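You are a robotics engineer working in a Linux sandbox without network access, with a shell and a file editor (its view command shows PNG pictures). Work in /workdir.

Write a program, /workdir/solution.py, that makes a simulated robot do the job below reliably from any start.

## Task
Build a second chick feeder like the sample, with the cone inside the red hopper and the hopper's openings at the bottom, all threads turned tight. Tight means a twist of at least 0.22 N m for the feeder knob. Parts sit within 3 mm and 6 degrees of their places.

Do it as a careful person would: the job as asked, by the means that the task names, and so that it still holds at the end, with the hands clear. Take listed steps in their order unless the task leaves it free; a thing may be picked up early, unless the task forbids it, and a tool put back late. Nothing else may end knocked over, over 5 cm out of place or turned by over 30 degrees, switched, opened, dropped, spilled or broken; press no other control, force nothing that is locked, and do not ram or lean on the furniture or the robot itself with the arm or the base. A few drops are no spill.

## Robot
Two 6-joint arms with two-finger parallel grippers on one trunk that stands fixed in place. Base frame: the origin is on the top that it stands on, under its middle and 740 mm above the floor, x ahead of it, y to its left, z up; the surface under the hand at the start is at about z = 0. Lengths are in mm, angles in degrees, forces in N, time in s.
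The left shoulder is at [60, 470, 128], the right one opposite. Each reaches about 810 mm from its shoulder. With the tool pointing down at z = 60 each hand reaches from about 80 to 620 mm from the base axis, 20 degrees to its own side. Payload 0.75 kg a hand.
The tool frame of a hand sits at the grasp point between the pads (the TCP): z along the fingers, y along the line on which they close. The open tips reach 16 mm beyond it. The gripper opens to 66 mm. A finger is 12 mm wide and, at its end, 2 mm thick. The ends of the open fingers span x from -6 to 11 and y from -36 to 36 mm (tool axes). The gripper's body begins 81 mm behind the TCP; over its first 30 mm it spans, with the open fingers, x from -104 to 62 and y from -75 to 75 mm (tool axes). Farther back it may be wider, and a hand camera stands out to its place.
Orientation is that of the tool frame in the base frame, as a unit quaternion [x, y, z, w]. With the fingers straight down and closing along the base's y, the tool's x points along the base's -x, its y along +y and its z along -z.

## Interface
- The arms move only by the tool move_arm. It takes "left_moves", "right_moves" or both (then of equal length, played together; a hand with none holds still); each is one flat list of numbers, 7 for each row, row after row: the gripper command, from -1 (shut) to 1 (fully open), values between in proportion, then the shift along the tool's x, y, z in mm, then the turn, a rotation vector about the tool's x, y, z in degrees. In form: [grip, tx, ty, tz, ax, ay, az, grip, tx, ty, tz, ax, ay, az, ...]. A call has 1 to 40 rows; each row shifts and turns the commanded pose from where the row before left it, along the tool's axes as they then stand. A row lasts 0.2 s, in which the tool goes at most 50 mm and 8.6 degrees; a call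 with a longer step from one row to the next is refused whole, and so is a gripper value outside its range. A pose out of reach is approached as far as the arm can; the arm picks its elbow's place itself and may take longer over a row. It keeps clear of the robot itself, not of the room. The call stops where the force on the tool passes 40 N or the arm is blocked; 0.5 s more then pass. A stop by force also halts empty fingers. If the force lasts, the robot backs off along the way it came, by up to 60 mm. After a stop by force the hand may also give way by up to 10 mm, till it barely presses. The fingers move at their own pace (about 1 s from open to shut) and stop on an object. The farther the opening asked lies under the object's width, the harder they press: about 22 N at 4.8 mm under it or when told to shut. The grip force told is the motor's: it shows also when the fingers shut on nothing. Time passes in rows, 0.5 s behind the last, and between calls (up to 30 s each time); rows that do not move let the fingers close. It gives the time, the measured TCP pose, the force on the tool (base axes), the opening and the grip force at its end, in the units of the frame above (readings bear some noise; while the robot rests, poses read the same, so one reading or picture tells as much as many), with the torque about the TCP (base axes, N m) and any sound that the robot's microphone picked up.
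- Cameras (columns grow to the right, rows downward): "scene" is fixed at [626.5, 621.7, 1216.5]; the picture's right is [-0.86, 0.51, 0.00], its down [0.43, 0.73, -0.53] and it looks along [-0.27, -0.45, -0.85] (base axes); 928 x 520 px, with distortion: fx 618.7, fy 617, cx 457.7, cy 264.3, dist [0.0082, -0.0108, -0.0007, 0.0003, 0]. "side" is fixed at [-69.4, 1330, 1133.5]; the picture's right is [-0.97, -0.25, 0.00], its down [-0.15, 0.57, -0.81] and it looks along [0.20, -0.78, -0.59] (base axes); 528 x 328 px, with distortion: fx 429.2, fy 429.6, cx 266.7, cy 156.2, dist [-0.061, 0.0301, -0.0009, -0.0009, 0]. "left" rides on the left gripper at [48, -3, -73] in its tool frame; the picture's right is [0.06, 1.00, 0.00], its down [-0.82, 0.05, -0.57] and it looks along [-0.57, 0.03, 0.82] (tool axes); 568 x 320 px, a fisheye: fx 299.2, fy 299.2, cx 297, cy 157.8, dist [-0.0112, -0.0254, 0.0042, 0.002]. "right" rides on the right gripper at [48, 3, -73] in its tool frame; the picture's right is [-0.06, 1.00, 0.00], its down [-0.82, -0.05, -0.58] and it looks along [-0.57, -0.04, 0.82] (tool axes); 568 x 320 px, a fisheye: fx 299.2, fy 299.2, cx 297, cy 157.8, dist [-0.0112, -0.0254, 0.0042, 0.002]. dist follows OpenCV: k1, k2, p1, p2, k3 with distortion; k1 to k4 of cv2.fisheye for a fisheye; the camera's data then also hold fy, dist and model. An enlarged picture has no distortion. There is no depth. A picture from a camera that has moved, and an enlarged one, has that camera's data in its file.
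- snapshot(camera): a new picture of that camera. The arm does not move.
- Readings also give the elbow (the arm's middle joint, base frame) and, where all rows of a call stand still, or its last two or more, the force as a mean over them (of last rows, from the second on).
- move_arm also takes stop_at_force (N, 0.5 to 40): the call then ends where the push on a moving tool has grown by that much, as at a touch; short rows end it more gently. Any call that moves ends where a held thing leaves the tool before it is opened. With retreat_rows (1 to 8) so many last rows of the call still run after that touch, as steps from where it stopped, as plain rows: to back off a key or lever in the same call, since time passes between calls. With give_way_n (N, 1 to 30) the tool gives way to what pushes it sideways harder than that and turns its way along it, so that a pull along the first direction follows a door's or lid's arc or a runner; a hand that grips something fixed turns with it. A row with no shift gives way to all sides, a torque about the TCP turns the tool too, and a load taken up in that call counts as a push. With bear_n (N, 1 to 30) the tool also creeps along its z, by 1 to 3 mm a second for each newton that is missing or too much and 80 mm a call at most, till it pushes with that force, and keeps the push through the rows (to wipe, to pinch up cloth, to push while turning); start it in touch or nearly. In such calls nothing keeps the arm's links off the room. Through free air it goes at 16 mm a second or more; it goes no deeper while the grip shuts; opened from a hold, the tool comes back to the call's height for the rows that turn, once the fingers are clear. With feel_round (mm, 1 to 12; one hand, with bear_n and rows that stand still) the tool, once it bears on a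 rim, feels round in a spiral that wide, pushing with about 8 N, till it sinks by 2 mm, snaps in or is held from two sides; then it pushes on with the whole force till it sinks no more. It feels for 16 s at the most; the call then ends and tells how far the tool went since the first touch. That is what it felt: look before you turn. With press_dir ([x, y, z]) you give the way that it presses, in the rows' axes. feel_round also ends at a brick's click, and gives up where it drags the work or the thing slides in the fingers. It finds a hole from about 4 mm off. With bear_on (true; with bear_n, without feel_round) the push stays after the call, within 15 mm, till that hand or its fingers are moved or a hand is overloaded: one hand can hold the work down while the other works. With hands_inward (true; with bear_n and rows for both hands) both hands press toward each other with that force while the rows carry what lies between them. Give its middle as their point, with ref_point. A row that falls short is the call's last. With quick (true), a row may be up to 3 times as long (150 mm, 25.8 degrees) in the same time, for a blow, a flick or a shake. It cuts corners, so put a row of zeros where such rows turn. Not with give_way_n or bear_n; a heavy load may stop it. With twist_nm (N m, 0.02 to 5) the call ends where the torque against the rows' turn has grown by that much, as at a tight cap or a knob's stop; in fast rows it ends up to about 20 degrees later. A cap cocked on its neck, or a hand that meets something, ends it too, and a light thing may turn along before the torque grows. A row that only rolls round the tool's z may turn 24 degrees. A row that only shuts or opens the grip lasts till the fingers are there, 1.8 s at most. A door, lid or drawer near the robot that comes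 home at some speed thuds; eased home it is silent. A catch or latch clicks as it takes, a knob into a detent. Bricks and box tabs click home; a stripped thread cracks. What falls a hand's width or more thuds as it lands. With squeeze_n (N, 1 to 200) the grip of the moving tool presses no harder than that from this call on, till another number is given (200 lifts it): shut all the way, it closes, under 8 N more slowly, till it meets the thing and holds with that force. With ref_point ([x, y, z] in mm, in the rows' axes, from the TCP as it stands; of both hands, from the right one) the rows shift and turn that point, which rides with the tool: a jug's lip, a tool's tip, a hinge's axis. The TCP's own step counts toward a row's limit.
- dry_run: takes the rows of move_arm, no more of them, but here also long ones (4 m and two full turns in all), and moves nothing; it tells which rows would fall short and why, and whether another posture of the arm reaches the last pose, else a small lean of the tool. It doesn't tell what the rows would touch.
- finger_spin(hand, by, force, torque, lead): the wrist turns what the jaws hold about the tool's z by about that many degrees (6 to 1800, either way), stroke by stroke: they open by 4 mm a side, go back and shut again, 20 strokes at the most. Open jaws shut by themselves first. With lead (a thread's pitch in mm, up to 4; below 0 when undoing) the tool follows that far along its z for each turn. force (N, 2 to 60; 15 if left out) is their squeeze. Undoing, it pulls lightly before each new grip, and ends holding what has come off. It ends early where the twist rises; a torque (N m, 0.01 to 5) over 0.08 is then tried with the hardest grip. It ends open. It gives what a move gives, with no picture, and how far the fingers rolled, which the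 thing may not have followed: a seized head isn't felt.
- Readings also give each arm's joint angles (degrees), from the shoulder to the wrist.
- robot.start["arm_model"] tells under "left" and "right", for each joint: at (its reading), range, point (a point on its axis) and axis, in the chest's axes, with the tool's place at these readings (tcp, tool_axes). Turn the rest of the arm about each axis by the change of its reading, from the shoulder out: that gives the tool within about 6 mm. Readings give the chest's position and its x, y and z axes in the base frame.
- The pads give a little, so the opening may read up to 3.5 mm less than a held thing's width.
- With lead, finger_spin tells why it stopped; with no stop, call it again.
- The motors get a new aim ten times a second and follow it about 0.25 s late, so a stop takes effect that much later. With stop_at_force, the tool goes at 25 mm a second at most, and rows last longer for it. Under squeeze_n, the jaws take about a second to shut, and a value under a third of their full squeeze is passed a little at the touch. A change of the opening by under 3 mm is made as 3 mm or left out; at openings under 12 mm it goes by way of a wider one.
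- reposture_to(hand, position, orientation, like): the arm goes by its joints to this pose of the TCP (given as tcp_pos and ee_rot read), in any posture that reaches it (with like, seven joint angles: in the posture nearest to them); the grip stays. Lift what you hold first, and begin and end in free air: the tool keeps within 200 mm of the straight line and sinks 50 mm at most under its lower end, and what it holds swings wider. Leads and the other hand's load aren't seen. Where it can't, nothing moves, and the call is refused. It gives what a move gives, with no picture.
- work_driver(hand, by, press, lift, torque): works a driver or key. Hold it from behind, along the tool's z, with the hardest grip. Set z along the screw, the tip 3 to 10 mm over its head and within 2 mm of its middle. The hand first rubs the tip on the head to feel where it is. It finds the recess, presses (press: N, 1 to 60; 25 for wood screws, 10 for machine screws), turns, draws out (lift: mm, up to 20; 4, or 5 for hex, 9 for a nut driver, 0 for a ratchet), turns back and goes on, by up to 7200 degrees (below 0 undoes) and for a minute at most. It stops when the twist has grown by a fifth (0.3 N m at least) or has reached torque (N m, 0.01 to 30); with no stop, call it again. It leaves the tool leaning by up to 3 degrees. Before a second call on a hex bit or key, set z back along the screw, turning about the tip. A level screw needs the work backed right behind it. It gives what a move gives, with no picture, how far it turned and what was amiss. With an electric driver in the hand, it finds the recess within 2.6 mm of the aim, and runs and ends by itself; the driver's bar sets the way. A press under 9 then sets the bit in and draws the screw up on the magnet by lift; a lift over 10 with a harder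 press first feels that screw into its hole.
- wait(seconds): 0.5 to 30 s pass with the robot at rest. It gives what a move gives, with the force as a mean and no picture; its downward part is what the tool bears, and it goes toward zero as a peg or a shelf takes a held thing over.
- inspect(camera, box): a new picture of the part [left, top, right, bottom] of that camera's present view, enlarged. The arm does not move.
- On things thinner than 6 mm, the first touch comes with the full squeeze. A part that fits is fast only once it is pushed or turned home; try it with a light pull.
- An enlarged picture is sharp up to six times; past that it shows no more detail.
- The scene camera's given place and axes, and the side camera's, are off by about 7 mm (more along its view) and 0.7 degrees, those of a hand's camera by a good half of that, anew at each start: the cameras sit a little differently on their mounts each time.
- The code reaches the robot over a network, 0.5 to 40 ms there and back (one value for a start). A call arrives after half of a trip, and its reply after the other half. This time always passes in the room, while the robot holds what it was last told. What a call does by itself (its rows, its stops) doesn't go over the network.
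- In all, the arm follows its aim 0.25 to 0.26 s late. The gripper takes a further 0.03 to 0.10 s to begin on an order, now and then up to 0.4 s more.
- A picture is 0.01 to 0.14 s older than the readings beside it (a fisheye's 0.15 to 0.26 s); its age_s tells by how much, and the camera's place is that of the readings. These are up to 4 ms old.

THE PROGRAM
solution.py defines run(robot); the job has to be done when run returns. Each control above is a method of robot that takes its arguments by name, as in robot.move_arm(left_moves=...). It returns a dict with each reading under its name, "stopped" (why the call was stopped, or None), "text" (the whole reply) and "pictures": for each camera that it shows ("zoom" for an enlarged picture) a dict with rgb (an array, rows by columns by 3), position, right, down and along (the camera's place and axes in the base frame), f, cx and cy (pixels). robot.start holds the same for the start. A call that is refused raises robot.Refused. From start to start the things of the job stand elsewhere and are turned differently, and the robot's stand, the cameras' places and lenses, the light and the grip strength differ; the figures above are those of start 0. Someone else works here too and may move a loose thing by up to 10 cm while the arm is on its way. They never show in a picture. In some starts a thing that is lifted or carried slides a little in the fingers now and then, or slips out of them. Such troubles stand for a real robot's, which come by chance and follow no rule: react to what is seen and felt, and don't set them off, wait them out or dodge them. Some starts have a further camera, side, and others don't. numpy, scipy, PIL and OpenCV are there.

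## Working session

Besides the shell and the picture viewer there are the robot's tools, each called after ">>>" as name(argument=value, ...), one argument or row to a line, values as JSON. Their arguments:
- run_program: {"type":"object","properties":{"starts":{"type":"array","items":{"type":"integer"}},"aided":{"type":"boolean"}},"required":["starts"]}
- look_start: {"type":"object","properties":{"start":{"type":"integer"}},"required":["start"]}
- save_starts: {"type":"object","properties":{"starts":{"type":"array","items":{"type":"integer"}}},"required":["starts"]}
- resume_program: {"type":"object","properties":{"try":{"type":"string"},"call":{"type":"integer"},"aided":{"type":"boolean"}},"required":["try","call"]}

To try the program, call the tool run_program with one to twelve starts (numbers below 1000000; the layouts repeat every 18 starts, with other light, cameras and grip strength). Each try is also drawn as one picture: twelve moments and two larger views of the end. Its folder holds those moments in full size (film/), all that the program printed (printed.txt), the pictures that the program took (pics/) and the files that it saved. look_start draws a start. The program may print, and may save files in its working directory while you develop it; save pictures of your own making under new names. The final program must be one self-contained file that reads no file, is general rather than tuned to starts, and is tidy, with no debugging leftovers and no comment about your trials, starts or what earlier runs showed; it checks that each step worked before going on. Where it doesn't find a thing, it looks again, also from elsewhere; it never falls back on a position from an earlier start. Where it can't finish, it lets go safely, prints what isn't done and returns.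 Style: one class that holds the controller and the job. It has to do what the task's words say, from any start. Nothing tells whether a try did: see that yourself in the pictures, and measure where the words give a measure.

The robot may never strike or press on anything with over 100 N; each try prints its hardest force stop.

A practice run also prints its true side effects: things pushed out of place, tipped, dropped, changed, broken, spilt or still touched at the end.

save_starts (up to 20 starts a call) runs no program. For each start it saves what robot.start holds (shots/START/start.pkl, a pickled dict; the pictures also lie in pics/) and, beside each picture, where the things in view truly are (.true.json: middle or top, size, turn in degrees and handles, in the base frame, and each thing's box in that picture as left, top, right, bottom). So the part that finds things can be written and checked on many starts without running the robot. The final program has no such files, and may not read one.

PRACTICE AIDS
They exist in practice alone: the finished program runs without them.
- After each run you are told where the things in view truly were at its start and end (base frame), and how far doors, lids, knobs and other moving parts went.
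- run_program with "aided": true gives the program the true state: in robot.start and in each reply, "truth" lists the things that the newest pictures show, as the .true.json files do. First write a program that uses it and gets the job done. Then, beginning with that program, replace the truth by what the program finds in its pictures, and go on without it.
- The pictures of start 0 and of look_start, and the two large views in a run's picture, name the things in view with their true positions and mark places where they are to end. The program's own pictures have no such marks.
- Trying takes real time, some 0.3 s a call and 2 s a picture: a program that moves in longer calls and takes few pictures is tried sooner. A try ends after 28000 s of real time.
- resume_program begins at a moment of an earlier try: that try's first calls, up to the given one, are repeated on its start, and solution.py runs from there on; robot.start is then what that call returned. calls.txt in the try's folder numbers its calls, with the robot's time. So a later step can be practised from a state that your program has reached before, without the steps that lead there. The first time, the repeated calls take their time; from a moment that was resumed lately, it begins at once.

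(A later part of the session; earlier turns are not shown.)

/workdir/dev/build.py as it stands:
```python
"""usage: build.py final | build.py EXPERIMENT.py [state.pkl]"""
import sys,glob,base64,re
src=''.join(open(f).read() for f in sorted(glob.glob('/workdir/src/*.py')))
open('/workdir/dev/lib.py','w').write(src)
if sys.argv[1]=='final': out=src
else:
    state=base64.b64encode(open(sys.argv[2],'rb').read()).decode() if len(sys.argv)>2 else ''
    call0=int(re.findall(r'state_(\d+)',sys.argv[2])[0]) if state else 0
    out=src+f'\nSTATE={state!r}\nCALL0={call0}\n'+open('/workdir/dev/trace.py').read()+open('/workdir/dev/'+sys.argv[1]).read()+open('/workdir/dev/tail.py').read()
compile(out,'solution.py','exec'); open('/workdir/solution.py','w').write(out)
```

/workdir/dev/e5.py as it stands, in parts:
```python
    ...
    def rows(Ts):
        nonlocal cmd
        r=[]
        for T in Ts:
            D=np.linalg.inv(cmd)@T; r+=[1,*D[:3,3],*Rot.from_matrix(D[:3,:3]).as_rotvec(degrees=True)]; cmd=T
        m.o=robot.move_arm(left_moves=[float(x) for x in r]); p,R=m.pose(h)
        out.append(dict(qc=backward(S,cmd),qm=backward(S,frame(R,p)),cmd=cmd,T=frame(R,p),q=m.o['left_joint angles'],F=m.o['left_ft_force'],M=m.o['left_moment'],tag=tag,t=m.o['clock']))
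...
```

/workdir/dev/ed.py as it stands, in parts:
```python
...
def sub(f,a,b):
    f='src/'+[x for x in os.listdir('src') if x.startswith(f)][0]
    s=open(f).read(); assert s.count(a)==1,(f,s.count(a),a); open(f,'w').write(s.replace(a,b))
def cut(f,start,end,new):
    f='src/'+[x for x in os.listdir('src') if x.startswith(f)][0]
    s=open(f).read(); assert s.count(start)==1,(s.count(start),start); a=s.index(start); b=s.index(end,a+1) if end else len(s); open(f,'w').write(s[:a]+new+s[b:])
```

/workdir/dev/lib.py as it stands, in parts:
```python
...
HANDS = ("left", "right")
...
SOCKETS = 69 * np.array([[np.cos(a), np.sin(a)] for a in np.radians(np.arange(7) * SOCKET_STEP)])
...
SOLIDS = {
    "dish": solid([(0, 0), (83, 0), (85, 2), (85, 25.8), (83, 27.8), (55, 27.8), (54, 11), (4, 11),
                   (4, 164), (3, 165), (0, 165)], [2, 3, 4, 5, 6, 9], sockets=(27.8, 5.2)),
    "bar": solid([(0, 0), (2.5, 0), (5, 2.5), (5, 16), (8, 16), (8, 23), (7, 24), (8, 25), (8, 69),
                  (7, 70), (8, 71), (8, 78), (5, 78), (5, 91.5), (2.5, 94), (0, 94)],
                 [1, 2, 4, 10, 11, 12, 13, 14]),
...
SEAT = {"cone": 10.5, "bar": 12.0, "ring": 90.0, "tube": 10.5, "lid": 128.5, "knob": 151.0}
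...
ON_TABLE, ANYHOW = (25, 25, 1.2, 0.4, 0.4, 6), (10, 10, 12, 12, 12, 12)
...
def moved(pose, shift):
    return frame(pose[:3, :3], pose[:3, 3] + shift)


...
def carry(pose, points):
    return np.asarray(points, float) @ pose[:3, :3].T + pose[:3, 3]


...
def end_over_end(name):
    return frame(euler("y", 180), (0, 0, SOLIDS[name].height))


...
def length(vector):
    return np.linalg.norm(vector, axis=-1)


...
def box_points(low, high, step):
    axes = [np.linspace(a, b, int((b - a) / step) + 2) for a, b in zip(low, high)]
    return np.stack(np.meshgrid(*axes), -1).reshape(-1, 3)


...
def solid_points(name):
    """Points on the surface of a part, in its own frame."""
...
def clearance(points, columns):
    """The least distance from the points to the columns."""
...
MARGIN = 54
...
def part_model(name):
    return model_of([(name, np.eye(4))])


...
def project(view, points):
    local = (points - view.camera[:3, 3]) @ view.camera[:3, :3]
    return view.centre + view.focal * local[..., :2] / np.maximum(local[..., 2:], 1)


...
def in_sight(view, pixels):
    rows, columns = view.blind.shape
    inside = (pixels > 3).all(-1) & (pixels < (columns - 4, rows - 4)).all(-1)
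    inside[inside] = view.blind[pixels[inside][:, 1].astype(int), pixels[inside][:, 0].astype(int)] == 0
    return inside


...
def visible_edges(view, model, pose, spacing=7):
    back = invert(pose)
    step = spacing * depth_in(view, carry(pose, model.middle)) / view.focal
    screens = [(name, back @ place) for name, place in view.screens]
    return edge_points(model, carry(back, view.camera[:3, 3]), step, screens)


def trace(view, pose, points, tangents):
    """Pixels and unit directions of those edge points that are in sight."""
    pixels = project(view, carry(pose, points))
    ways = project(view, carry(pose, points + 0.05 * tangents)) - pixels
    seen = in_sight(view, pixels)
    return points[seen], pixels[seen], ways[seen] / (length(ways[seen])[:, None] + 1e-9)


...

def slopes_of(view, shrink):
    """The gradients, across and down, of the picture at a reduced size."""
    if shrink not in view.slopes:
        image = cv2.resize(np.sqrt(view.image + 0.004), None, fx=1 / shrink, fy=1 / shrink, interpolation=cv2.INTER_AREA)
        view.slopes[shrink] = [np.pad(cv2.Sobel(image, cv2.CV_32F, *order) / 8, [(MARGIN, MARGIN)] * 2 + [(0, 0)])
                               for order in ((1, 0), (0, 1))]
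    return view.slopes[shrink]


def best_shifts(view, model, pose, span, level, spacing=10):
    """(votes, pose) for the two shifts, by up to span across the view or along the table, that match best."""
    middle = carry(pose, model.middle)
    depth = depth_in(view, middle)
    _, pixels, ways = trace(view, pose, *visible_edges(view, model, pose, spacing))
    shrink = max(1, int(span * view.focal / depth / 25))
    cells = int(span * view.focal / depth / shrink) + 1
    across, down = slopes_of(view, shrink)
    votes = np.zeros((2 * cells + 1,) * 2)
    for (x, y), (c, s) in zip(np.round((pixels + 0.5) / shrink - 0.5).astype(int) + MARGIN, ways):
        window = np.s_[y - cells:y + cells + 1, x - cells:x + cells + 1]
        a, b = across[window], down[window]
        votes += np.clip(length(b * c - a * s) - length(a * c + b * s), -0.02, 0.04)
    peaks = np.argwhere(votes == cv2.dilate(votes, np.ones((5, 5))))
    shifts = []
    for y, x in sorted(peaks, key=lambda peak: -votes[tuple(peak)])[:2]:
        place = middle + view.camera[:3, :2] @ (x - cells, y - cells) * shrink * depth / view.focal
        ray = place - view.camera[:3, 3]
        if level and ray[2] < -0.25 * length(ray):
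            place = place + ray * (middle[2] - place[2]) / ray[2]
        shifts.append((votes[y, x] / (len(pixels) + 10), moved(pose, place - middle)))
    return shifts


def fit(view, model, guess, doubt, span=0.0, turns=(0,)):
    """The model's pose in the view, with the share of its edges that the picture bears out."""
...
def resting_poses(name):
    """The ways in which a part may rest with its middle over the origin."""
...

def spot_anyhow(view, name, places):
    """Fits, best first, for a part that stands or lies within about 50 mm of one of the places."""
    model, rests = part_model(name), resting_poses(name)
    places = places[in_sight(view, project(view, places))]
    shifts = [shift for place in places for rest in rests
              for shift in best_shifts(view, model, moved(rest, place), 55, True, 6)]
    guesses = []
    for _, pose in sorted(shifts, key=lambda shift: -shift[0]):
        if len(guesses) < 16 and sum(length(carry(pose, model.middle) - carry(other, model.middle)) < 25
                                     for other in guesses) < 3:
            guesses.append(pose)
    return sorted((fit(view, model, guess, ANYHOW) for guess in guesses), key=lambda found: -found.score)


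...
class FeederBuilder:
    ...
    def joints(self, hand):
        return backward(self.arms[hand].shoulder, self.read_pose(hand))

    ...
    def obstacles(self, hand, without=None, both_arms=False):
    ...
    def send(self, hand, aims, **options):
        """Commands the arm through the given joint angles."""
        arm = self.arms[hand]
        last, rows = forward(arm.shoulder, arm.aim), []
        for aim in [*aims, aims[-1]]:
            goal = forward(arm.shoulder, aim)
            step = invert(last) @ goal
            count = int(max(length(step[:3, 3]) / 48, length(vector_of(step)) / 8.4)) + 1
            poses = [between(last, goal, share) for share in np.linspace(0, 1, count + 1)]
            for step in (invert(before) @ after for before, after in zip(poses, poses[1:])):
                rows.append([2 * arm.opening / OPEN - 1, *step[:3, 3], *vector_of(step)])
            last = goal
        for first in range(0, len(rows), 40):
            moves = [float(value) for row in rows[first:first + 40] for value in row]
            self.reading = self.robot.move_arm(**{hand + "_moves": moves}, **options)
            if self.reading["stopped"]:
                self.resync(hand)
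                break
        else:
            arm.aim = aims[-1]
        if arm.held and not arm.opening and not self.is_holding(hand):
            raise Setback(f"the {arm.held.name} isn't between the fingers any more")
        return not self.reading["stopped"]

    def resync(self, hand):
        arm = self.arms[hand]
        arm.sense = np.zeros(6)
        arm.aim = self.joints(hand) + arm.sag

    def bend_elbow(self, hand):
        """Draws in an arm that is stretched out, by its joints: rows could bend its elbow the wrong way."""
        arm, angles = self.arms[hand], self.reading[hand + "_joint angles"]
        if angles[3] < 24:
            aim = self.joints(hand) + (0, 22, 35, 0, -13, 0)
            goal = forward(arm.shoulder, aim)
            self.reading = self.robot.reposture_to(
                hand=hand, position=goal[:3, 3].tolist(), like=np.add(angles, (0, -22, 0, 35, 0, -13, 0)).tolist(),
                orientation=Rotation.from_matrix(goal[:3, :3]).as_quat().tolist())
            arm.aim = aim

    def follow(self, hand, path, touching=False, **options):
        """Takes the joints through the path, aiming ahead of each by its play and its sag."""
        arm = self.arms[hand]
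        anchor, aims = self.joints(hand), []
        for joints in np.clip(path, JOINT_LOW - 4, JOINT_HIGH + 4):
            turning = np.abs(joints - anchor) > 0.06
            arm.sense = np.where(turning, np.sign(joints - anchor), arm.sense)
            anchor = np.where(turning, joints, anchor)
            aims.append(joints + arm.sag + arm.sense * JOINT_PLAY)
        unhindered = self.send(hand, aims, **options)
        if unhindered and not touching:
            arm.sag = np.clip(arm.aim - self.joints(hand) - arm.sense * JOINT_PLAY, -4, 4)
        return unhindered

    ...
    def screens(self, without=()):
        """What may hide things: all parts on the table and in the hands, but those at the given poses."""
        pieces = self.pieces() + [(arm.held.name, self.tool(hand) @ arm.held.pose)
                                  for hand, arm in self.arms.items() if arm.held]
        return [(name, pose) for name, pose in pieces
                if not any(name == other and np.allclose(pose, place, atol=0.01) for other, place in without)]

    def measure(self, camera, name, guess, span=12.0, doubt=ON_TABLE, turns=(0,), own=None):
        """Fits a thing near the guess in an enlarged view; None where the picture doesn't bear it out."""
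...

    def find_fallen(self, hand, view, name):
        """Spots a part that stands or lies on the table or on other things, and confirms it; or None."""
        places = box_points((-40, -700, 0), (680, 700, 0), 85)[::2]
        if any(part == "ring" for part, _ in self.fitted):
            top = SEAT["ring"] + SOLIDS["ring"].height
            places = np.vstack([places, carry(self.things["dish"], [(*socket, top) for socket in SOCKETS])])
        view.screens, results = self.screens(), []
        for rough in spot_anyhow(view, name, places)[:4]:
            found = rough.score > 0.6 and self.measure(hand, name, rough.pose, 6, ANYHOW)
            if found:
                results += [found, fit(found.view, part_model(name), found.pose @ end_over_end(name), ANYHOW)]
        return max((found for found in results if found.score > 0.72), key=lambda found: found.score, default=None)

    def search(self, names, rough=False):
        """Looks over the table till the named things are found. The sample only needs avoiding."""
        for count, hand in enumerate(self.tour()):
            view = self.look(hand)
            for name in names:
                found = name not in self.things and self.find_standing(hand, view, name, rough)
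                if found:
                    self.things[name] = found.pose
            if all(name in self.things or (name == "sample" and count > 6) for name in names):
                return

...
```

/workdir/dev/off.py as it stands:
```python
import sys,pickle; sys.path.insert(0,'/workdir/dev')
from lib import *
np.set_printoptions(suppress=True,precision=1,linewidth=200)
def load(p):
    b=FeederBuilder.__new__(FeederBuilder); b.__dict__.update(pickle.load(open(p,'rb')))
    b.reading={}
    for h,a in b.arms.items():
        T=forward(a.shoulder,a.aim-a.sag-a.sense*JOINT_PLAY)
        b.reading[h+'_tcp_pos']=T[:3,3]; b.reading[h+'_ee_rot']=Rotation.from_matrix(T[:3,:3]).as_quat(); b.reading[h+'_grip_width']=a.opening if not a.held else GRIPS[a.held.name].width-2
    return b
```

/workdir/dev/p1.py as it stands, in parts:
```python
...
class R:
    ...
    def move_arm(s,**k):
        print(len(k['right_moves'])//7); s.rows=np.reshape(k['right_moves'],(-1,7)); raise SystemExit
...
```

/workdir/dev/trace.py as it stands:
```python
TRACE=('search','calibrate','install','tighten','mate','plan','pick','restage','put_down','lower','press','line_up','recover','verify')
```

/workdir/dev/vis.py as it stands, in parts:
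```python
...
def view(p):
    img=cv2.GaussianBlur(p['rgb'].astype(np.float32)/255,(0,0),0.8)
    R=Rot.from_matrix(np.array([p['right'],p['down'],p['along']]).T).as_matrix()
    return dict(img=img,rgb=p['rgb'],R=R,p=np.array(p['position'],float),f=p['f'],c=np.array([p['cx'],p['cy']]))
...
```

>>> run_program(
  starts=[37],
  aided=true,
)

```text
start 37: the program ran to its end; ended at 7 s after 7 calls; force stops 0; side effects: none; picture: runs/034_start37/film.png
truly, at the start (base frame, mm): feeder dish middle [247.0, 113.0, 83.0], turned -127.0 degrees; guard bar middle [313.0, 425.0, 51.0], turned -90.0 degrees; guard bar middle [313.0, 375.0, 51.0], turned -90.0 degrees; guard bar middle [313.0, 325.0, 51.0], turned -90.0 degrees; guard bar middle [313.0, 275.0, 51.0], turned -90.0 degrees; guard bar middle [257.0, 400.0, 51.0], turned -90.0 degrees; guard bar middle [257.0, 350.0, 51.0], turned -90.0 degrees; guard bar middle [257.0, 300.0, 51.0], turned -90.0 degrees; spreader cone middle [430.0, 322.0, 24.0], turned -44.0 degrees; guard ring middle [209.0, -243.0, 6.0], turned 146.0 degrees; hopper tube middle [376.0, 411.0, 63.0], turned 65.0 degrees; hopper lid middle [560.0, -150.0, 12.0], turned -58.0 degrees; feeder knob middle [325.0, -52.0, 16.0], turned -149.0 degrees; sample sign middle [610.0, 10.0, 30.0], turned -94.0 degrees; sample feeder middle [620.0, 240.0, 91.0], turned -80.0 degrees
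truly, at the end (base frame, mm): feeder dish middle [247.0, 113.0, 83.0], turned -127.0 degrees; guard bar middle [313.0, 425.0, 51.0], turned -90.0 degrees; guard bar middle [313.0, 375.0, 51.0], turned -90.0 degrees; guard bar middle [313.0, 325.0, 51.0], turned -90.0 degrees; guard bar middle [313.0, 275.0, 51.0], turned -90.0 degrees; guard bar middle [257.0, 400.0, 51.0], turned -90.0 degrees; guard bar middle [257.0, 350.0, 51.0], turned -90.0 degrees; guard bar middle [257.0, 300.0, 51.0], turned -90.0 degrees; spreader cone middle [430.0, 322.0, 24.0], turned -44.0 degrees; guard ring middle [209.0, -243.0, 6.0], turned 146.0 degrees; hopper tube middle [376.0, 411.0, 63.0], turned 65.0 degrees; hopper lid middle [560.0, -150.0, 12.0], turned -58.0 degrees; feeder knob middle [325.0, -52.0, 16.0], turned -149.0 degrees; sample feeder middle [620.0, 240.0, 91.0], turned -80.0 degrees; sample sign middle [610.0, 10.0, 30.0], turned -94.0 degrees
```

```bash
cd /workdir; cut -c1-300 runs/034_start37/log.txt
```

```text
start 0.0 right [ 64.4  50.6   0.   10.9   0.1 119.4  64.3] mine [ 64.46  30.24   3.81  -0.04 117.31  64.33] aim [ 64.46  30.24   3.81  -0.04 117.31  64.33] tcp [288.6, 8.1, 215.8]
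bent 1.5 right [ 64.4  53.3   0.    1.9   0.1 126.7  64.3] mine [ 64.4   34.69   9.39   0.09 117.25  64.33] aim [ 64.46  52.24  38.81  -0.04 104.31  64.33] tcp [282.7, -4.5, 230.6]
sync 2.5 right [ 64.4  54.1   0.    1.9   0.1 126.7  64.3] mine [ 64.46  34.02   9.54  -0.01 117.14  64.34] aim [ 64.4   34.69   9.39   0.09 117.25  64.33] tcp [283.1, -3.2, 223.8]
pitch 3.6 right [ 64.4  43.4   0.   15.8   0.1 125.3  64.3] mine [ 64.47  35.59   5.01   0.03 125.04  64.37] aim [ 64.46  35.25   0.5    0.   127.14  64.34] tcp [271.8, -26.4, 259.4]
pitch 4.5 right [ 64.4  39.9   0.   23.    0.  125.5  64.4] mine [ 64.49  39.04  11.91  -0.13 125.34  64.42] aim [ 64.46  35.25   0.5    0.   131.14  64.34] tcp [265.4, -40.5, 259.7]
   TEXT 5 right hand out of reach, approached as far as the arm can: row 1 (row 1: joint 5 at its end (1 is at the shoulder); short by 13.0 mm and 4.0 degrees)
pitch 5.3 right [ 64.4  39.8   0.   23.    0.  125.4  64.4] mine [ 64.44  39.    11.87  -0.01 125.38  64.44] aim [ 64.46  35.25   0.5    0.   135.14  64.34] tcp [265.4, -40.5, 259.5]
   TEXT 6 right hand out of reach, approached as far as the arm can: row 1 (row 1: joint 5 at its end (1 is at the shoulder); short by 6.0 mm and 2.0 degrees)
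pitch 6.0 right [ 64.4  38.1   0.   26.3   0.  125.6  64.4] mine [ 64.38  40.7   15.08   0.08 125.58  64.42] aim [ 64.46  35.25   0.5    0.   139.14  64.34] tcp [262.1, -48.0, 260.4]
in 7.1 right [64.5 24.3  0.  57.3  0.  96.8 64.5] mine [64.51 54.47 46.04 -0.08 96.74 64.5 ] aim [ 64.46  56.02  44.54  -0.01 104.14  64.34] tcp [267.0, -36.4, 221.2]
left offsets [0. 0. 0. 0. 0. 0.] mount [0. 0. 0.]
right offsets [0. 0. 0. 0. 0. 0.] mount [0. 0. 0.]
calls 7 cpu 0.38 wall 3.96
```

```bash
cd /workdir; grep -c "out of reach" runs/028_*/log.txt; for r in 37 41 48 49; do echo == $r; grep -n -A14 "anyhow" runs/030_start$r/log.txt | grep -v "search\|advance\|tool \[" | cut -c1-170 | head -70; done
```

```text
runs/028_start36/log.txt:0
runs/028_start37/log.txt:0
runs/028_start38/log.txt:0
runs/028_start39/log.txt:0
runs/028_start40/log.txt:0
runs/028_start41/log.txt:0
runs/028_start42/log.txt:0
runs/028_start43/log.txt:0
runs/028_start44/log.txt:0
runs/028_start45/log.txt:0
runs/028_start46/log.txt:0
runs/028_start47/log.txt:0
== 37
62:   anyhow39 cone 5s 0.91[643.  33.  13.] 0.88[600.  49.  18.] 0.88[632.  41.  21.] 0.85[603.  55.  15.]
63-   fit40 cone 0.41 n168 [624.3  17.7  26.7] yaw -101.2 lean 99.7 d [-6.9  5.8  9.7]
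64-   fit41 cone 0.40 n186 [587.2  30.8  30.1] yaw -110.3 lean 111.4 d [-2.3  1.4  3.5]
65-   fit42 cone 0.42 n167 [621.8  19.9  31. ] yaw -97.5 lean 99.7 d [1.4 0.1 5.7]
66-   fit43 cone 0.20 n139 [586.   39.   25.9] yaw -103.3 lean 104.5 d [-5.1  3.4  4.7]
67-[95 t188] find_fallen right  cone
68:   anyhow44 cone 10s 1.00[436. 550.  55.] 1.00[490. 700. -26.] 1.00[500. 718.  43.] 1.00[386. 411.  14.]
69-   fit45 cone 0.94 n32 [415.7 558.1  57.1] yaw 73.1 lean 90.1 d [ 2.  -0.1  2.6]
70-   fit46 cone 0.64 n42 [460.  542.3  62.4] yaw -109.2 lean 90.0 d [-0.8  0.7  5.3]
71-   fit47 cone 0.42 n45 [467.7 710.6 -20.1] yaw 144.1 lean 95.8 d [-0.5  0.8  3.7]
72-   fit48 cone 0.45 n45 [474.4 729.3  48.1] yaw 145.3 lean 97.9 d [-4.2  1.7  2.3]
73-   fit49 cone 0.71 n60 [360.5 419.8  12.5] yaw 140.0 lean 97.0 d [-2.9  0.3 -4.3]
74-   fit50 cone 0.54 n56 [406.  403.9  13.9] yaw -74.7 lean 88.2 d [0.4 0.1 5. ]
75-   -> find_fallen 0.94 [415.7 558.1  57.1] yaw 73.1 lean 90.1
76-   -> find False
77-[99 t188] pick_fallen cone [249. 115.  10.]
78-[99 t188] pick left cone [416. 558.  57.] [-7.  0. 45.] 
79-   fit51 cone 0.01 n171 [415.5 558.1  57.3] yaw 77.3 lean 90.3 d [-0.2  0.   0.1]
80-   RAISED pick the cone isn't where it was
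81-   RAISED pick_fallen the cone isn't where it was
82-   RAISED install the cone isn't where it was
--
86:   anyhow52 cone 6s 0.75[355. 655.  14.] 0.74[443. 499.  15.] 0.71[354. 677.  15.] 0.70[404. 653.  17.]
87-   fit53 cone 0.50 n215 [376.9 663.9  24.8] yaw -0.3 lean 106.2 d [-1.4  8.8  4.1]
88-   fit54 cone 0.17 n103 [463.2 506.7  23.5] yaw 15.2 lean 110.8 d [-0.8  0.5 -0. ]
89-   fit55 cone 0.50 n153 [377.8 675.5  20.7] yaw -0.1 lean 106.2 d [ 0.6 -2.2 -1.2]
90-   fit56 cone 0.24 n100 [426.4 653.3  25. ] yaw -0.0 lean 107.9 d [-0.4 -0.2  0.3]
91-[112 t227] find_fallen left  cone
92:   anyhow57 cone 12s 0.97[440. -22.  16.] 0.97[439. -21.  17.] 0.91[617. -45.  17.] 0.90[621. -17.  11.]
93-   fit58 cone 0.93 n151 [437.2 -43.6  23. ] yaw -97.9 lean 108.7 d [ 1.5  1.1 -0.2]
94-   fit59 cone 0.13 n160 [447.6  -1.6   5.8] yaw 81.5 lean 66.0 d [ 1.2 -1.6  0.2]
95-   fit60 cone 0.93 n152 [437.2 -43.6  23. ] yaw -113.9 lean 108.6 d [ 2.3  0.1 -1.4]
96-   fit61 cone 0.18 n161 [444.8   0.6  16.7] yaw 64.2 lean 76.5 d [-1.6 -0.9  6.9]
97-   fit62 cone 0.48 n109 [601.5 -61.7  19.3] yaw -118.9 lean 100.8 d [-3.1  2.7 -2.5]
98-   fit63 cone 0.44 n137 [610.8 -37.7  19.1] yaw 164.2 lean 106.4 d [-2.2  1.3  1.7]
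99-   -> find_fallen 0.93 [437.2 -43.6  23. ] yaw -113.9 lean 108.6
100-   fit64 cone 0.27 n156 [445.1 -41.2   0.4] yaw 128.6 lean 0.1 d [-0.5  2.3  0.4]
101-   -> find False
102-[117 t227] pick_fallen cone [249. 115.  10.]
103-[117 t227] pick left cone [437. -44.  23.] [-8.  0. 44.] 
104-   fit65 cone 0.94 n161 [438.8 -42.7  24.4] yaw -114.1 lean 109.2 d [1.6 0.8 1.2]
105-   fit66 cone 0.93 n189 [438.9 -42.6  24.4] yaw -114.0 lean 109.1 d [ 0.1  0.1 -0. ]
--
154:   anyhow76 bar 6s 0.95[714. 250.   9.] 0.91[315. 375.  49.] 0.89[717. 250.   8.] 0.89[356. 396.  12.]
155-   fit77 bar 0.35 n41 [705.7 204.3  11. ] yaw 72.7 lean 89.3 d [-1.1  0.6  2.3]
156-   fit78 bar 0.86 n193 [314.1 376.3   3.9] yaw -0.1 lean 0.2 d [-0.9  1.4  1.9]
157-   fit79 bar 0.92 n186 [314.2 376.4  98.1] yaw 179.9 lean 179.8 d [-0.1  0.   0.2]
158-   fit80 bar 0.44 n42 [710.3 203.4   8. ] yaw -92.4 lean 91.2 d [ 0.3 -0.1 -1.5]
159-   fit81 bar 0.67 n46 [354.1 351.2   4.6] yaw 94.0 lean 87.0 d [-4.   2.3 -4.6]
160-   fit82 bar 0.61 n51 [349.2 444.7  12.2] yaw -86.3 lean 96.9 d [ 0.3  0.  -0.5]
161-   -> find_fallen 0.92 [314.2 376.4  98.1] yaw 179.9 lean 179.8
162-   -> find False
163-[224 t390] pick_fallen bar [267.  48.  13.]
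164-[224 t390] pick left bar [314. 376.   4.] [-4.  0. 73.] 
165-   fit83 bar 0.87 n87 [314.4 377.7   4.5] yaw -0.1 lean 0.2 d [0.4 1.5 0.4]
166-   fit84 bar 0.90 n85 [314.  377.7   4.6] yaw -0.1 lean 0.3 d [-0.3  0.   0.1]
167-   RAISED pick the bar isn't where it was
168-   RAISED pick_fallen the bar isn't where it was
--
175:   anyhow86 bar 7s 0.63[312. 379.  47.] 0.37[244. 406.   8.] 0.00[665. 230.   8.] 0.00[651. 217.   8.]
176-   fit87 bar 0.88 n134 [314.3 376.5   4.3] yaw 1.6 lean 0.2 d [ 2.5 -2.8  4.7]
177-   fit88 bar 0.89 n129 [314.4 376.7  98.4] yaw -178.5 lean 179.8 d [-0.1  0.   0.2]
178-   -> find_fallen 0.89 [314.4 376.7  98.4] yaw -178.5 lean 179.8
179-   -> find False
180-[235 t414] pick_fallen bar [267.  48.  13.]
181-[235 t414] pick left bar [314. 377.   4.] [-4.  0. 73.] 
182-   fit89 bar 0.92 n87 [314.4 377.5   4.4] yaw 1.6 lean 0.2 d [0.2 1.1 0. ]
183-   fit90 bar 0.87 n85 [314.1 377.9   4.6] yaw 1.7 lean 0.3 d [-0.4  0.4  0.1]
184-   RAISED pick the bar isn't where it was
185-   RAISED pick_fallen the bar isn't where it was
== 41
60:   anyhow40 cone 6s 1.00[608.   2.  22.] 0.97[451. 227.  22.] 0.97[451. 227.  21.] 0.94[608.   3.  22.]
61-   fit41 cone 0.58 n43 [593.4 -15.5  25.6] yaw -105.1 lean 106.3 d [-1.1  0.9 -3. ]
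62-   fit42 cone 0.70 n47 [617.7  22.9  10.7] yaw 81.6 lean 78.3 d [-2.1  0.1 -3.3]
63-   fit43 cone 0.89 n205 [451.1 227.9  -0.7] yaw 6.0 lean 0.1 d [0.4 0.5 1.3]
64-   fit44 cone 0.03 n137 [451.9 227.9  46.8] yaw -174.0 lean 178.8 d [ 0.5 -0.3 -0.5]
65-   fit45 cone 0.89 n208 [451.  227.9  -0.2] yaw 13.5 lean 0.1 d [-0.   0.7  2.6]
66-   fit46 cone 0.02 n134 [450.7 228.1  47.4] yaw -166.5 lean 179.8 d [-0.2  0.1 -0.3]
67-   fit47 cone 0.54 n43 [593.1 -15.1  26.6] yaw -105.3 lean 106.5 d [-1.5  0.7 -2.2]
68-   -> find_fallen 0.89 [451.  227.9  -0.2] yaw 13.5 lean 0.1
69-   fit48 cone 0.86 n187 [450.9 228.    0.2] yaw 158.7 lean 0.1 d [-0.8  1.9  0.2]
70-   -> find False
71-[87 t148] plan cone [305.  51.  10.]
72-   -> left tilt 45.0 aside 0.0 short 0 merit 19.08 head 58.28
73-[87 t148] pick left cone [451. 228.   0.] [-6.  0. 46.]  32 0
74-   fit49 cone 0.96 n185 [450.4 228.8   0.8] yaw 159.4 lean 0.4 d [-0.4  0.8  0.6]
--
121:   anyhow62 bar 9s 0.93[593. 191.  47.] 0.81[ 69. -21.   6.] 0.55[255.  20.  49.] 0.36[357.   3.   8.]
122-   fit63 bar 0.77 n31 [597.2 191.5  -2. ] yaw -0.9 lean 1.1 d [ 3.6  0.3 -1.5]
123-   fit64 bar 0.67 n40 [598.8 191.4  90.1] yaw 179.2 lean 179.2 d [ 1.7  0.4 -1.9]
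124-   fit65 bar 0.96 n109 [ 64.1 -67.    8.4] yaw 111.6 lean 89.7 d [2.  0.7 2.3]
125-   fit66 bar 0.88 n106 [77.7 25.9  8.8] yaw -60.1 lean 90.3 d [-0.1 -0.1 -0.1]
126-   -> find_fallen 0.96 [ 64.1 -67.    8.4] yaw 111.6 lean 89.7
127-   -> find False
128-[176 t291] pick_fallen bar [316. -19.  12.]
129-   RAISED pick_fallen no hand can get at the fallen bar
130-   RAISED install no hand can get at the fallen bar
131-[176 t291] install bar [-62.  30.  12.]
132-[176 t291] pick_fallen bar [316. -19.  12.]
133-   RAISED pick_fallen no hand can get at the fallen bar
134-   RAISED install no hand can get at the fallen bar
135-[176 t291] install bar [-62.  30.  12.]
== 48
169:   anyhow78 bar 11s 1.00[318. 176.  47.] 0.97[ 627. -146.   54.] 0.96[ 620. -147.   47.] 0.94[624. -81.  46.]
170-   fit79 bar 0.92 n196 [317.7 177.4   3.1] yaw 2.5 lean 0.2 d [-0.4  1.7  3.2]
171-   fit80 bar 0.87 n179 [318.1 177.1  97. ] yaw -177.7 lean 179.7 d [ 0.1 -0.1 -0.1]
172-   fit81 bar 0.15 n89 [ 633.4 -143.8    9.6] yaw -0.2 lean 6.2 d [1.8 0.4 2.4]
173-   fit82 bar 0.22 n112 [ 625.6 -152.1    1.5] yaw 0.9 lean 8.3 d [ 1.2 -0.6  1.4]
174-   fit83 bar 0.21 n140 [629.9 -83.   -0.8] yaw -0.2 lean 5.5 d [ 1.7 -2.2 -0.4]
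175-   -> find_fallen 0.92 [317.7 177.4   3.1] yaw 2.5 lean 0.2
176-   -> find False
177-[308 t497] plan bar [187. -27.  12.]
178-   -> left tilt 0.0 aside 0.0 short 0 merit 20.68 head -48.61
179-[308 t497] pick left bar [318. 177.   3.] [ 0.  0. 71.]  32 0
180-   fit84 bar 0.77 n144 [317.8 176.8   2.9] yaw 2.8 lean 0.3 d [ 0.2 -0.5 -0.3]
181-   RAISED pick the bar isn't where it was
182-   RAISED install the bar isn't where it was
183-[311 t514] install bar [-15.  67.  12.]
--
190:   anyhow88 bar 11s 0.92[623. -76.  48.] 0.90[646.  10.   9.] 0.84[ 617. -142.   48.] 0.83[ 636. -148.    9.]
191-   fit89 bar 0.18 n171 [621.4 -77.5   4.5] yaw -0.1 lean 2.3 d [-0.5  0.3  3.9]
192-   fit90 bar 0.23 n85 [626.5 -30.7  10.7] yaw 63.4 lean 84.9 d [2.8 0.8 5.9]
193-   fit91 bar 0.22 n143 [ 619.7 -146.1    4.3] yaw 0.0 lean 3.0 d [ 1.6 -1.5  3.7]
194-   fit92 bar 0.33 n168 [ 636.6 -195.7    7.8] yaw 79.4 lean 88.9 d [ 3.  -1.  -0.7]
195-[324 t541] find_fallen right  bar
196:   anyhow93 bar 16s 1.00[356. 413.   2.] 0.83[410. 794.  11.] 0.79[415. 816.   5.] 0.75[405. 751.  19.]
197-   fit94 bar 0.41 n78 [339.2 370.5  11. ] yaw -111.6 lean 96.7 d [0.  1.4 3.1]
198-   fit95 bar 0.66 n104 [404.3 743.1   8.7] yaw -77.4 lean 93.0 d [ 4.6 -4.6 -4.9]
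199-   fit96 bar 0.61 n110 [424.2 833.4   3.6] yaw 104.1 lean 87.0 d [-0.4 -1.4 -0.1]
200-   fit97 bar 0.61 n101 [406.6 770.3   1.5] yaw -67.6 lean 91.4 d [ 2.  -0.  -5.1]
201-   fit98 bar 0.56 n105 [426.9 863.9  -3.8] yaw 51.0 lean 87.0 d [ 0.3  1.8 -1.6]
202-   fit99 bar 0.68 n107 [396.2 706.9  38.7] yaw -97.8 lean 108.6 d [ 0.6 -1.1  4.6]
203-   fit100 bar 0.62 n115 [414.5 790.   -8.8] yaw 101.4 lean 59.1 d [-0.2  0.2 -8.4]
204-[331 t567] find_fallen left  bar
205:   anyhow101 bar 17s 0.95[659. -62.   9.] 0.93[ 620. -118.   13.] 0.92[ 633. -129.    4.] 0.92[665. -59.   5.]
206-   fit102 bar 0.32 n63 [634.  -95.    6.9] yaw -165.7 lean 90.3 d [ 2.6  5.3 -2.3]
207-   fit103 bar 0.27 n149 [ 596.  -152.    35.9] yaw -125.6 lean 121.3 d [ 4.7 -5.5 -1.2]
208-   fit104 bar 0.30 n151 [ 615.1 -176.7    6.5] yaw -122.5 lean 97.1 d [ 2.9 -5.6 -3.6]
209-   fit105 bar 0.36 n73 [634.3 -95.6   5.5] yaw -91.8 lean 90.1 d [-0.1 -1.4 -0.1]
210-[337 t587] find_fallen left  bar
211:   anyhow106 bar 16s 0.76[614. 139.   7.] 0.72[593. 146.   3.] 0.61[614. 225.  46.] 0.31[ 182. -123.    7.]
212-   fit107 bar 0.35 n37 [609.7  95.4   1.9] yaw 79.6 lean 85.5 d [ 3.8  2.7 -1.2]
213-   fit108 bar 0.33 n22 [570.7 114.9   7.2] yaw -117.9 lean 95.6 d [ 3.7  8.  -0.6]
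214-   fit109 bar 0.28 n154 [625.7 223.8   0.7] yaw 0.2 lean 13.4 d [0.8 2.2 0.2]
215-[342 t608] find_fallen left  bar
216:   anyhow110 bar 14s 0.93[322. 277.  45.] 0.87[472. 381.   7.] 0.83[319. 277.  48.] 0.82[ 307. -155.    6.]
217-   fit111 bar 0.94 n54 [320.2 277.    1.2] yaw -0.1 lean 0.4 d [-1.1 -0.2  2.7]
218-   fit112 bar 0.84 n79 [317.8 277.2  98.9] yaw 179.9 lean 177.7 d [-0.9  0.   3.8]
219-   fit113 bar 0.96 n85 [516.1 357.5   4.8] yaw -112.6 lean 90.8 d [ 3.1  0.  -2.4]
220-   fit114 bar 0.89 n84 [436.2 404.4   1.5] yaw 68.3 lean 89.0 d [ 1.8  0.4 -1.8]
221-   fit115 bar 0.89 n87 [318.5 277.    3.5] yaw -0.0 lean 0.4 d [-0.1 -0.4  2.5]
222-   fit116 bar 0.87 n83 [318.9 277.1  97.6] yaw 179.9 lean 179.9 d [ 0.2 -0.   0.1]
223-   fit117 bar 0.21 n48 [ 275.9 -182.3    2.9] yaw 42.1 lean 86.6 d [ 5.3  2.5 -0.2]
224-   -> find_fallen 0.96 [516.1 357.5   4.8] yaw -112.6 lean 90.8
225-   -> find False
226-[346 t608] pick_fallen bar [187. -27.  12.]
227-[346 t608] pick left bar [516. 358.   5.] [-10.   0.  67.] 
228-   fit118 bar 0.85 n179 [510.6 357.1   4.5] yaw -120.6 lean 89.9 d [-5.6 -0.6  0.4]
229-   fit119 bar 0.86 n177 [511.4 357.1   5.6] yaw -118.0 lean 90.1 d [ 0.8 -0.1  0.8]
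--
299:   anyhow137 bar 9s 1.00[242. -66.  49.] 0.75[-26. -19.   9.] 0.67[245. -92.   9.] 0.59[-18.   6.   8.]
300-   fit138 bar 0.95 n69 [241.8 -62.    7.2] yaw 0.1 lean 0.8 d [-0.4  3.7  4.8]
301-   fit139 bar 0.98 n75 [240.4 -59.5 104.7] yaw -179.9 lean 179.7 d [-1.7  3.2  3.5]
302-   fit140 bar 0.36 n95 [  0.4 -58.4   9.3] yaw 21.2 lean 90.1 d [2.6 0.7 0.6]
303-   fit141 bar 0.36 n33 [ 198.8 -102.4   -0.2] yaw 23.0 lean 88.4 d [-1.7  3.4 -7.7]
304-   -> find_fallen 0.98 [240.4 -59.5 104.7] yaw -179.9 lean 179.7
305-   -> find False
306-[469 t815] pick_fallen bar [178.  31.  11.]
307-   RAISED pick_fallen no hand can get at the fallen bar
308-   RAISED install no hand can get at the fallen bar
309-[469 t815] install bar [43. 54. 12.]
310-[469 t815] pick_fallen bar [178.  31.  11.]
311-   RAISED pick_fallen no hand can get at the fallen bar
== 49
79:   anyhow50 cone 12s 0.95[352.  -6.  16.] 0.95[352.  -6.  15.] 0.85[ 550. -212.   16.] 0.85[ 589. -242.   14.]
80-   fit51 cone 0.96 n247 [369.  -22.4  23.4] yaw -45.4 lean 107.9 d [0.8 0.2 0.5]
81-   fit52 cone 0.18 n207 [334.9  14.1  22.3] yaw 134.6 lean 67.5 d [-2.4  4.6 15.4]
82-   fit53 cone 0.96 n246 [369.  -22.4  23.4] yaw -44.9 lean 107.9 d [0.8 0.2 0.5]
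83-   fit54 cone 0.19 n207 [327.7   6.4  21.8] yaw 135.1 lean 68.1 d [-8.2 -1.8 14.7]
84-   fit55 cone 0.30 n142 [ 540.9 -233.8   21.8] yaw -118.9 lean 102.8 d [ 4.6 -3.1  0.3]
85-   fit56 cone 0.45 n168 [ 568.5 -263.4   22.8] yaw -119.6 lean 105.6 d [-6.8 -2.7  2.2]
86-   -> find_fallen 0.96 [369.  -22.4  23.4] yaw -44.9 lean 107.9
87-   fit57 cone 0.12 n202 [348.8 -16.8   0.5] yaw 121.5 lean 0.3 d [-4.   2.6  0.5]
88-   -> find False
89-[144 t286] pick_fallen cone [ 139. -109.   10.]
90-   RAISED pick_fallen no hand can get at the fallen cone
91-   RAISED install no hand can get at the fallen cone
92-[144 t286] install cone [ 0.  0. 10.]
93-[144 t286] pick_fallen cone [ 139. -109.   10.]
```

```bash
cd /workdir; cat dev/ed.py; grep -n "put_down" src/*.py; python3 - <<'EOF'
import sys; sys.path.insert(0,'dev')
from ed import *
# --- motion
sub('c', '''        for first in range(0, len(rows), 40):
            moves = [float(value) for row in rows[first:first + 40] for value in row]
            self.reading = self.robot.move_arm(**{hand + "_moves": moves}, **options)
            if self.reading["stopped"]:
                self.resync(hand)
                break
        else:
            arm.aim = aims[-1]
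''', '''        arm.aim, astray = aims[-1], False
        for first in range(0, len(rows), 40):
            moves = [float(value) for row in rows[first:first + 40] for value in row]
            self.reading = self.robot.move_arm(**{hand + "_moves": moves}, **options)
            astray = astray or "out of reach" in self.reading["text"]
            if self.reading["stopped"]:
                break
        if astray or self.reading["stopped"]:
            arm.aim, arm.sense = self.joints(hand) + arm.sag, np.zeros(6)
''')
cut('c', '    def resync(self, hand):', '    def follow(self', '''    def bend_elbow(self, hand):
        """Draws in a stretched arm. Tipping the tool past the wrist's end bends the elbow the right way."""
        if self.reading[hand + "_joint angles"][3] < 24:
            azimuth, rise, bend, _, _, roll = self.joints(hand)
            self.send(hand, [np.array([azimuth, rise - bend / 2 + 6, 1, 0, 138, roll])])
            self.send(hand, [self.joints(hand) + (0, 15, 30, 0, -22, 0)])

''')
EOF
grep -n "resync" src/*.py
```

```text
import os; os.chdir('/workdir')
def sub(f,a,b):
    f='src/'+[x for x in os.listdir('src') if x.startswith(f)][0]
    s=open(f).read(); assert s.count(a)==1,(f,s.count(a),a); open(f,'w').write(s.replace(a,b))
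def cut(f,start,end,new):
    f='src/'+[x for x in os.listdir('src') if x.startswith(f)][0]
    s=open(f).read(); assert s.count(start)==1,(s.count(start),start); a=s.index(start); b=s.index(end,a+1) if end else len(s); open(f,'w').write(s[:a]+new+s[b:])
src/e_handle.py:155:    def put_down(self, hand, position, heading):
src/e_handle.py:183:                return self.put_down(hand, place, leave.heading)
src/z_job.py:46:                        self.put_down(hand, (*spot, 0), heading)
src/z_job.py:68:                    return self.put_down(hand, place[:3, 3], leave.heading)
```

```bash
cd /workdir; python3 - <<'EOF'
import sys; sys.path.insert(0,'dev')
from ed import *
sub('c', "        arm.aim, astray = aims[-1], False\n", "        astray = False\n")
sub('c', '''        if astray or self.reading["stopped"]:
''', '''        arm.aim = aims[-1]
        if astray or self.reading["stopped"]:
''')
# --- vision
cut('b', 'def slopes_of(view, shrink):', 'def best_shifts', '''def slopes_of(view, shrink):
    """The gradients, across and down, of the picture at a reduced size; zero where it is masked."""
    if shrink not in view.slopes:
        image, blind = (cv2.resize(layer, None, fx=1 / shrink, fy=1 / shrink, interpolation=cv2.INTER_AREA)
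                        for layer in (np.sqrt(view.image + 0.004), view.blind))
        view.slopes[shrink] = [np.pad(cv2.Sobel(image, cv2.CV_32F, *order) / 8 * (blind == 0)[..., None],
                                      [(MARGIN, MARGIN)] * 2 + [(0, 0)]) for order in ((1, 0), (0, 1))]
    return view.slopes[shrink]


''')
cut('b', 'def spot_anyhow(view, name, places):', None, '''def share_in_sight(view, model, pose):
    """How much of the model's outline is neither hidden nor masked nor outside the picture."""
    bare = SimpleNamespace(**{**vars(view), "screens": []})
    return len(trace(view, pose, *visible_edges(view, model, pose, 3))[0]) / len(visible_edges(bare, model, pose, 3)[0])


def spot_anyhow(view, name, places, is_possible):
    """Fits, best first, for a part that stands or lies within about 50 mm of one of the places."""
    model, rests = part_model(name), resting_poses(name)
    places = places[in_sight(view, project(view, places))]
    shifts = [shift for place in places for rest in rests
              for shift in best_shifts(view, model, moved(rest, place), 55, True, 6)]
    guesses = []
    for _, pose in sorted(shifts, key=lambda shift: -shift[0])[:400]:
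        alike = sum(length(carry(pose, model.middle) - carry(other, model.middle)) < 25 for other in guesses)
        if len(guesses) < 16 and alike < 3 and is_possible(view, name, pose):
            guesses.append(pose)
    results = [fit(view, model, guess, ANYHOW) for guess in guesses]
    return sorted((found for found in results if is_possible(view, name, found.pose)), key=lambda found: -found.score)

''')
cut('d', '    def find_fallen(self', '    def search(self', '''    def is_possible(self, view, name, pose):
        """Whether the part could rest so, on the table or on something but in nothing, and be seen there."""
        points, columns = carry(pose, solid_points(name)), self.obstacles(HANDS[0])
        solids = [column for column in columns if column[4] > 30]
        lowest = points[:, 2].min()
        return (lowest > -9 and (lowest < 9 or clearance(points, columns) < 4) and clearance(points, solids) > -5
                and (np.abs(pose[:2, 3] - (320, 0)) < (380, 700)).all()
                and share_in_sight(view, part_model(name), pose) > 0.5)

    def find_fallen(self, hand, view, name):
        """Spots a part that stands or lies on the table or on other things, and confirms it; or None."""
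        places = box_points((-40, -700, 0), (680, 700, 0), 85)[::2]
        if any(part == "ring" for part, _ in self.fitted):
            top = SEAT["ring"] + SOLIDS["ring"].height
            places = np.vstack([places, carry(self.things["dish"], [(*socket, top) for socket in SOCKETS])])
        view.screens, results = self.screens(), []
        for rough in spot_anyhow(view, name, places, self.is_possible)[:4]:
            found = rough.score > 0.6 and self.measure(hand, name, rough.pose, 6, ANYHOW)
            if found:
                results.append(found)
            if found and name != "bar":
                results.append(fit(found.view, part_model(name), found.pose @ end_over_end(name), ANYHOW))
                results[-1].view = found.view
        results = [found for found in results if found.score > 0.72 and self.is_possible(found.view, name, found.pose)]
        return max(results, key=lambda found: found.score, default=None)

''')
EOF
python3 dev/build.py final; ls runs/030_*/view*.pkl runs/030_*/state_*.pkl | tr '\n' ' ' | sed 's#runs/030_start##g'; grep -n "find \(cone\|bar\)\|anyhow" runs/030_*/log.txt | sed 's#runs/030_start##g' | cut -c1-60
```

```text
37/state_102.pkl 37/state_117.pkl 37/state_157.pkl 37/state_192.pkl 37/state_210.pkl 37/state_213.pkl 37/state_216.pkl 37/state_224.pkl 37/state_230.pkl 37/state_235.pkl 37/state_241.pkl 37/state_247.pkl 37/state_248.pkl 37/state_64.pkl 37/state_80.pkl 37/state_83.pkl 37/state_86.pkl 37/state_99.pkl 37/view039.pkl 37/view044.pkl 37/view052.pkl 37/view057.pkl 37/view076.pkl 37/view086.pkl 37/view092.pkl 41/state_101.pkl 41/state_138.pkl 41/state_156.pkl 41/state_159.pkl 41/state_162.pkl 41/state_176.pkl 41/state_177.pkl 41/state_60.pkl 41/state_74.pkl 41/state_77.pkl 41/state_80.pkl 41/view040.pkl 41/view062.pkl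 48/state_150.pkl 48/state_159.pkl 48/state_162.pkl 48/state_165.pkl 48/state_183.pkl 48/state_235.pkl 48/state_252.pkl 48/state_275.pkl 48/state_292.pkl 48/state_295.pkl 48/state_298.pkl 48/state_311.pkl 48/state_346.pkl 48/state_364.pkl 48/state_387.pkl 48/state_406.pkl 48/state_430.pkl 48/state_448.pkl 48/state_451.pkl 48/state_454.pkl 48/state_469.pkl 48/state_470.pkl 48/state_91.pkl 48/view078.pkl 48/view088.pkl 48/view093.pkl 48/view101.pkl 48/view106.pkl 48/view110.pkl 48/view137.pkl 49/state_130.pkl 49/state_133.pkl 49/state_136.pkl 49/state_144.pkl 49/state_145.pkl 49/state_73.pkl 49/view050.pkl 37/log.txt:60:[86 t170] find cone [ 0.  0. 10.]
37/log.txt:62:   anyhow39 cone 5s 0.91[643.  33.  13.] 0.88[
37/log.txt:68:   anyhow44 cone 10s 1.00[436. 550.  55.] 1.00
37/log.txt:84:[102 t204] find cone [ 0.  0. 10.]
37/log.txt:86:   anyhow52 cone 6s 0.75[355. 655.  14.] 0.74[
37/log.txt:92:   anyhow57 cone 12s 0.97[440. -22.  16.] 0.97
37/log.txt:150:[216 t386] find bar [-62.  30.  12.]
37/log.txt:154:   anyhow76 bar 6s 0.95[714. 250.   9.] 0.91[
37/log.txt:171:[230 t407] find bar [-62.  30.  12.]
37/log.txt:175:   anyhow86 bar 7s 0.63[312. 379.  47.] 0.37[
37/log.txt:188:[241 t431] find bar [-62.  30.  12.]
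37/log.txt:192:   anyhow92 bar 7s 0.77[314. 376.  49.] 0.67[
41/log.txt:58:[80 t144] find cone [ 0.  0. 10.]
41/log.txt:60:   anyhow40 cone 6s 1.00[608.   2.  22.] 0.97[
41/log.txt:107:[162 t267] find bar [-62.  30.  12.]
41/log.txt:121:   anyhow62 bar 9s 0.93[593. 191.  47.] 0.81[
48/log.txt:83:[162 t310] find cone [ 0.  0. 10.]
48/log.txt:163:[298 t493] find bar [-15.  67.  12.]
48/log.txt:169:   anyhow78 bar 11s 1.00[318. 176.  47.] 0.97
48/log.txt:184:[311 t514] find bar [-15.  67.  12.]
48/log.txt:190:   anyhow88 bar 11s 0.92[623. -76.  48.] 0.90
48/log.txt:196:   anyhow93 bar 16s 1.00[356. 413.   2.] 0.83
48/log.txt:205:   anyhow101 bar 17s 0.95[659. -62.   9.] 0.9
48/log.txt:211:   anyhow106 bar 16s 0.76[614. 139.   7.] 0.7
48/log.txt:216:   anyhow110 bar 14s 0.93[322. 277.  45.] 0.8
48/log.txt:285:[454 t788] find bar [43. 54. 12.]
48/log.txt:299:   anyhow137 bar 9s 1.00[242. -66.  49.] 0.75
49/log.txt:77:[136 t275] find cone [ 0.  0. 10.]
49/log.txt:79:   anyhow50 cone 12s 0.95[352.  -6.  16.] 0.95
```

```bash
cd /workdir; python3 - <<'EOF'
import sys; sys.path.insert(0,'dev')
from ed import *
sub('b','''    bare = SimpleNamespace(**{**vars(view), "screens": []})
    return len(trace(view, pose, *visible_edges(view, model, pose, 3))[0]) / len(visible_edges(bare, model, pose, 3)[0])
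''','''    whole = visible_edges(SimpleNamespace(**{**vars(view), "screens": []}), model, pose)[0]
    return len(trace(view, pose, *visible_edges(view, model, pose))[0]) / max(len(whole), 1)
''')
EOF
python3 dev/build.py final
cat > dev/v1.py <<'EOF'
from off import *
import time
from multiprocessing import Pool
J=[(37,86,39),(37,86,44),(37,102,52),(37,102,57),(37,216,76),(37,230,86),(37,241,92),(41,80,40),(41,162,62),(48,298,78),(48,311,88),(48,311,93),(48,311,101),(48,311,106),(48,311,110),(48,454,137),(49,136,50)]
def job(j):
    r,s,v=j; b=load(f'/workdir/runs/030_start{r}/state_{s}.pkl')
    d,name,places=pickle.load(open(f'/workdir/runs/030_start{r}/view{v:03d}.pkl','rb'))
    view=SimpleNamespace(**d); view.image=view.image.astype(np.float32)/255; t=time.process_time()
    res=spot_anyhow(view,name,places,b.is_possible)
    return f'{j} {name} {time.process_time()-t:.0f}s '+' '.join(f'{f.score:.2f}{carry(f.pose,part_model(name).middle).round(0)}' for f in res[:5])
cv2.setNumThreads(1)
with Pool(4) as p:
    for l in p.map(job,J): print(l)
EOF
cd dev; nproc; time python3 v1.py
```

```text
2
(37, 86, 39) cone 5s 0.89[623.  36.  16.] 0.88[317. 359.  15.] 0.88[643.  33.  13.] 0.88[632.  41.  21.] 0.87[645.  31.  11.]
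(37, 86, 44) cone 10s 0.69[579. 383.  30.] 0.68[426. 388.  49.] 0.66[597. 369.  25.] 0.65[393. 375.  19.] 0.64[306. 244.  19.]
(37, 102, 52) cone 6s 0.75[355. 655.  14.] 0.72[443. 494.  16.] 0.70[354. 677.  15.] 0.63[609. 653.  18.] 0.61[403. 655.  17.]
(37, 102, 57) cone 12s 0.97[440. -22.  16.] 0.97[439. -21.  17.] 0.97[438. -21.  17.] 0.91[625. -15.  22.] 0.88[ 553. -148.   17.]
(37, 216, 76) bar 7s 0.61[281. 444.   9.] 0.59[281. 444.   8.] 0.50[535. 197.  10.] 0.50[241. 411.  10.] 0.47[528. 210.   9.]
(37, 230, 86) bar 8s 0.61[714. 332.   7.] 0.52[343. 494.   8.] 0.51[538. 195.  11.] 0.48[336. 408.  10.] 0.48[281. 446.   6.]
(37, 241, 92) bar 8s 0.60[349. 366.  25.] 0.55[542. 189.  18.] 0.51[342. 493.  11.] 0.50[534. 196.  12.] 0.47[334. 410.  10.]
(41, 80, 40) cone 6s 0.97[451. 227.  22.] 0.97[451. 227.  21.] 0.91[661. -25.  17.] 0.87[650. -18.  21.] 0.71[630.  46.  21.]
(41, 162, 62) bar 10s 0.81[ 69. -21.   7.] 0.81[ 69. -21.   6.] 0.81[ 69. -21.   7.] 0.80[ 451. -144.   11.] 0.57[ 461. -168.   11.]
(48, 298, 78) bar 12s 0.87[317. 226.  48.] 0.84[ 624. -129.    1.] 0.83[ 619. -125.    4.] 0.78[ 661. -131.   10.] 0.77[645. -92.   9.]
(48, 311, 88) bar 11s 0.83[608. -57.   8.] 0.83[ 636. -148.    9.] 0.82[653.   5.  11.] 0.82[472. 381.   6.] 0.81[608. -57.  11.]
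(48, 311, 93) bar 16s 0.79[414. 689.   7.] 0.69[458. 350.  20.] 0.68[461. 355.  17.] 0.66[414. 689.   8.] 0.64[350. 700.   5.]
(48, 311, 101) bar 17s 0.93[ 620. -118.   13.] 0.93[651. -81.   4.] 0.90[ 645. -175.    4.] 0.89[661. -72.  10.] 0.85[ 611. -113.    7.]
(48, 311, 106) bar 14s 0.52[333. 306.   9.] 0.49[333. 306.   8.] 0.48[482. 727.  11.] 0.46[296. 347.  12.] 0.46[246. 399.  47.]
(48, 311, 110) bar 15s 0.89[472. 381.   6.] 0.89[472. 381.   6.] 0.87[ 255. -183.    7.] 0.73[ 254. -180.   11.] 0.64[ 192. -252.    9.]
(48, 454, 137) bar 9s 0.62[ 243. -150.    7.] 0.59[265. 143.  46.] 0.59[ 243. -149.    8.] 0.58[ 264. -265.    8.] 0.53[ 226. -130.   17.]
(49, 136, 50) cone 11s 0.95[ 552. -302.   16.] 0.95[352.  -6.  16.] 0.95[352.  -6.  15.] 0.88[ 550. -212.   16.] 0.86[ 554. -304.   15.]
real	1m30.168s
user	2m58.307s
sys	0m0.288s
```

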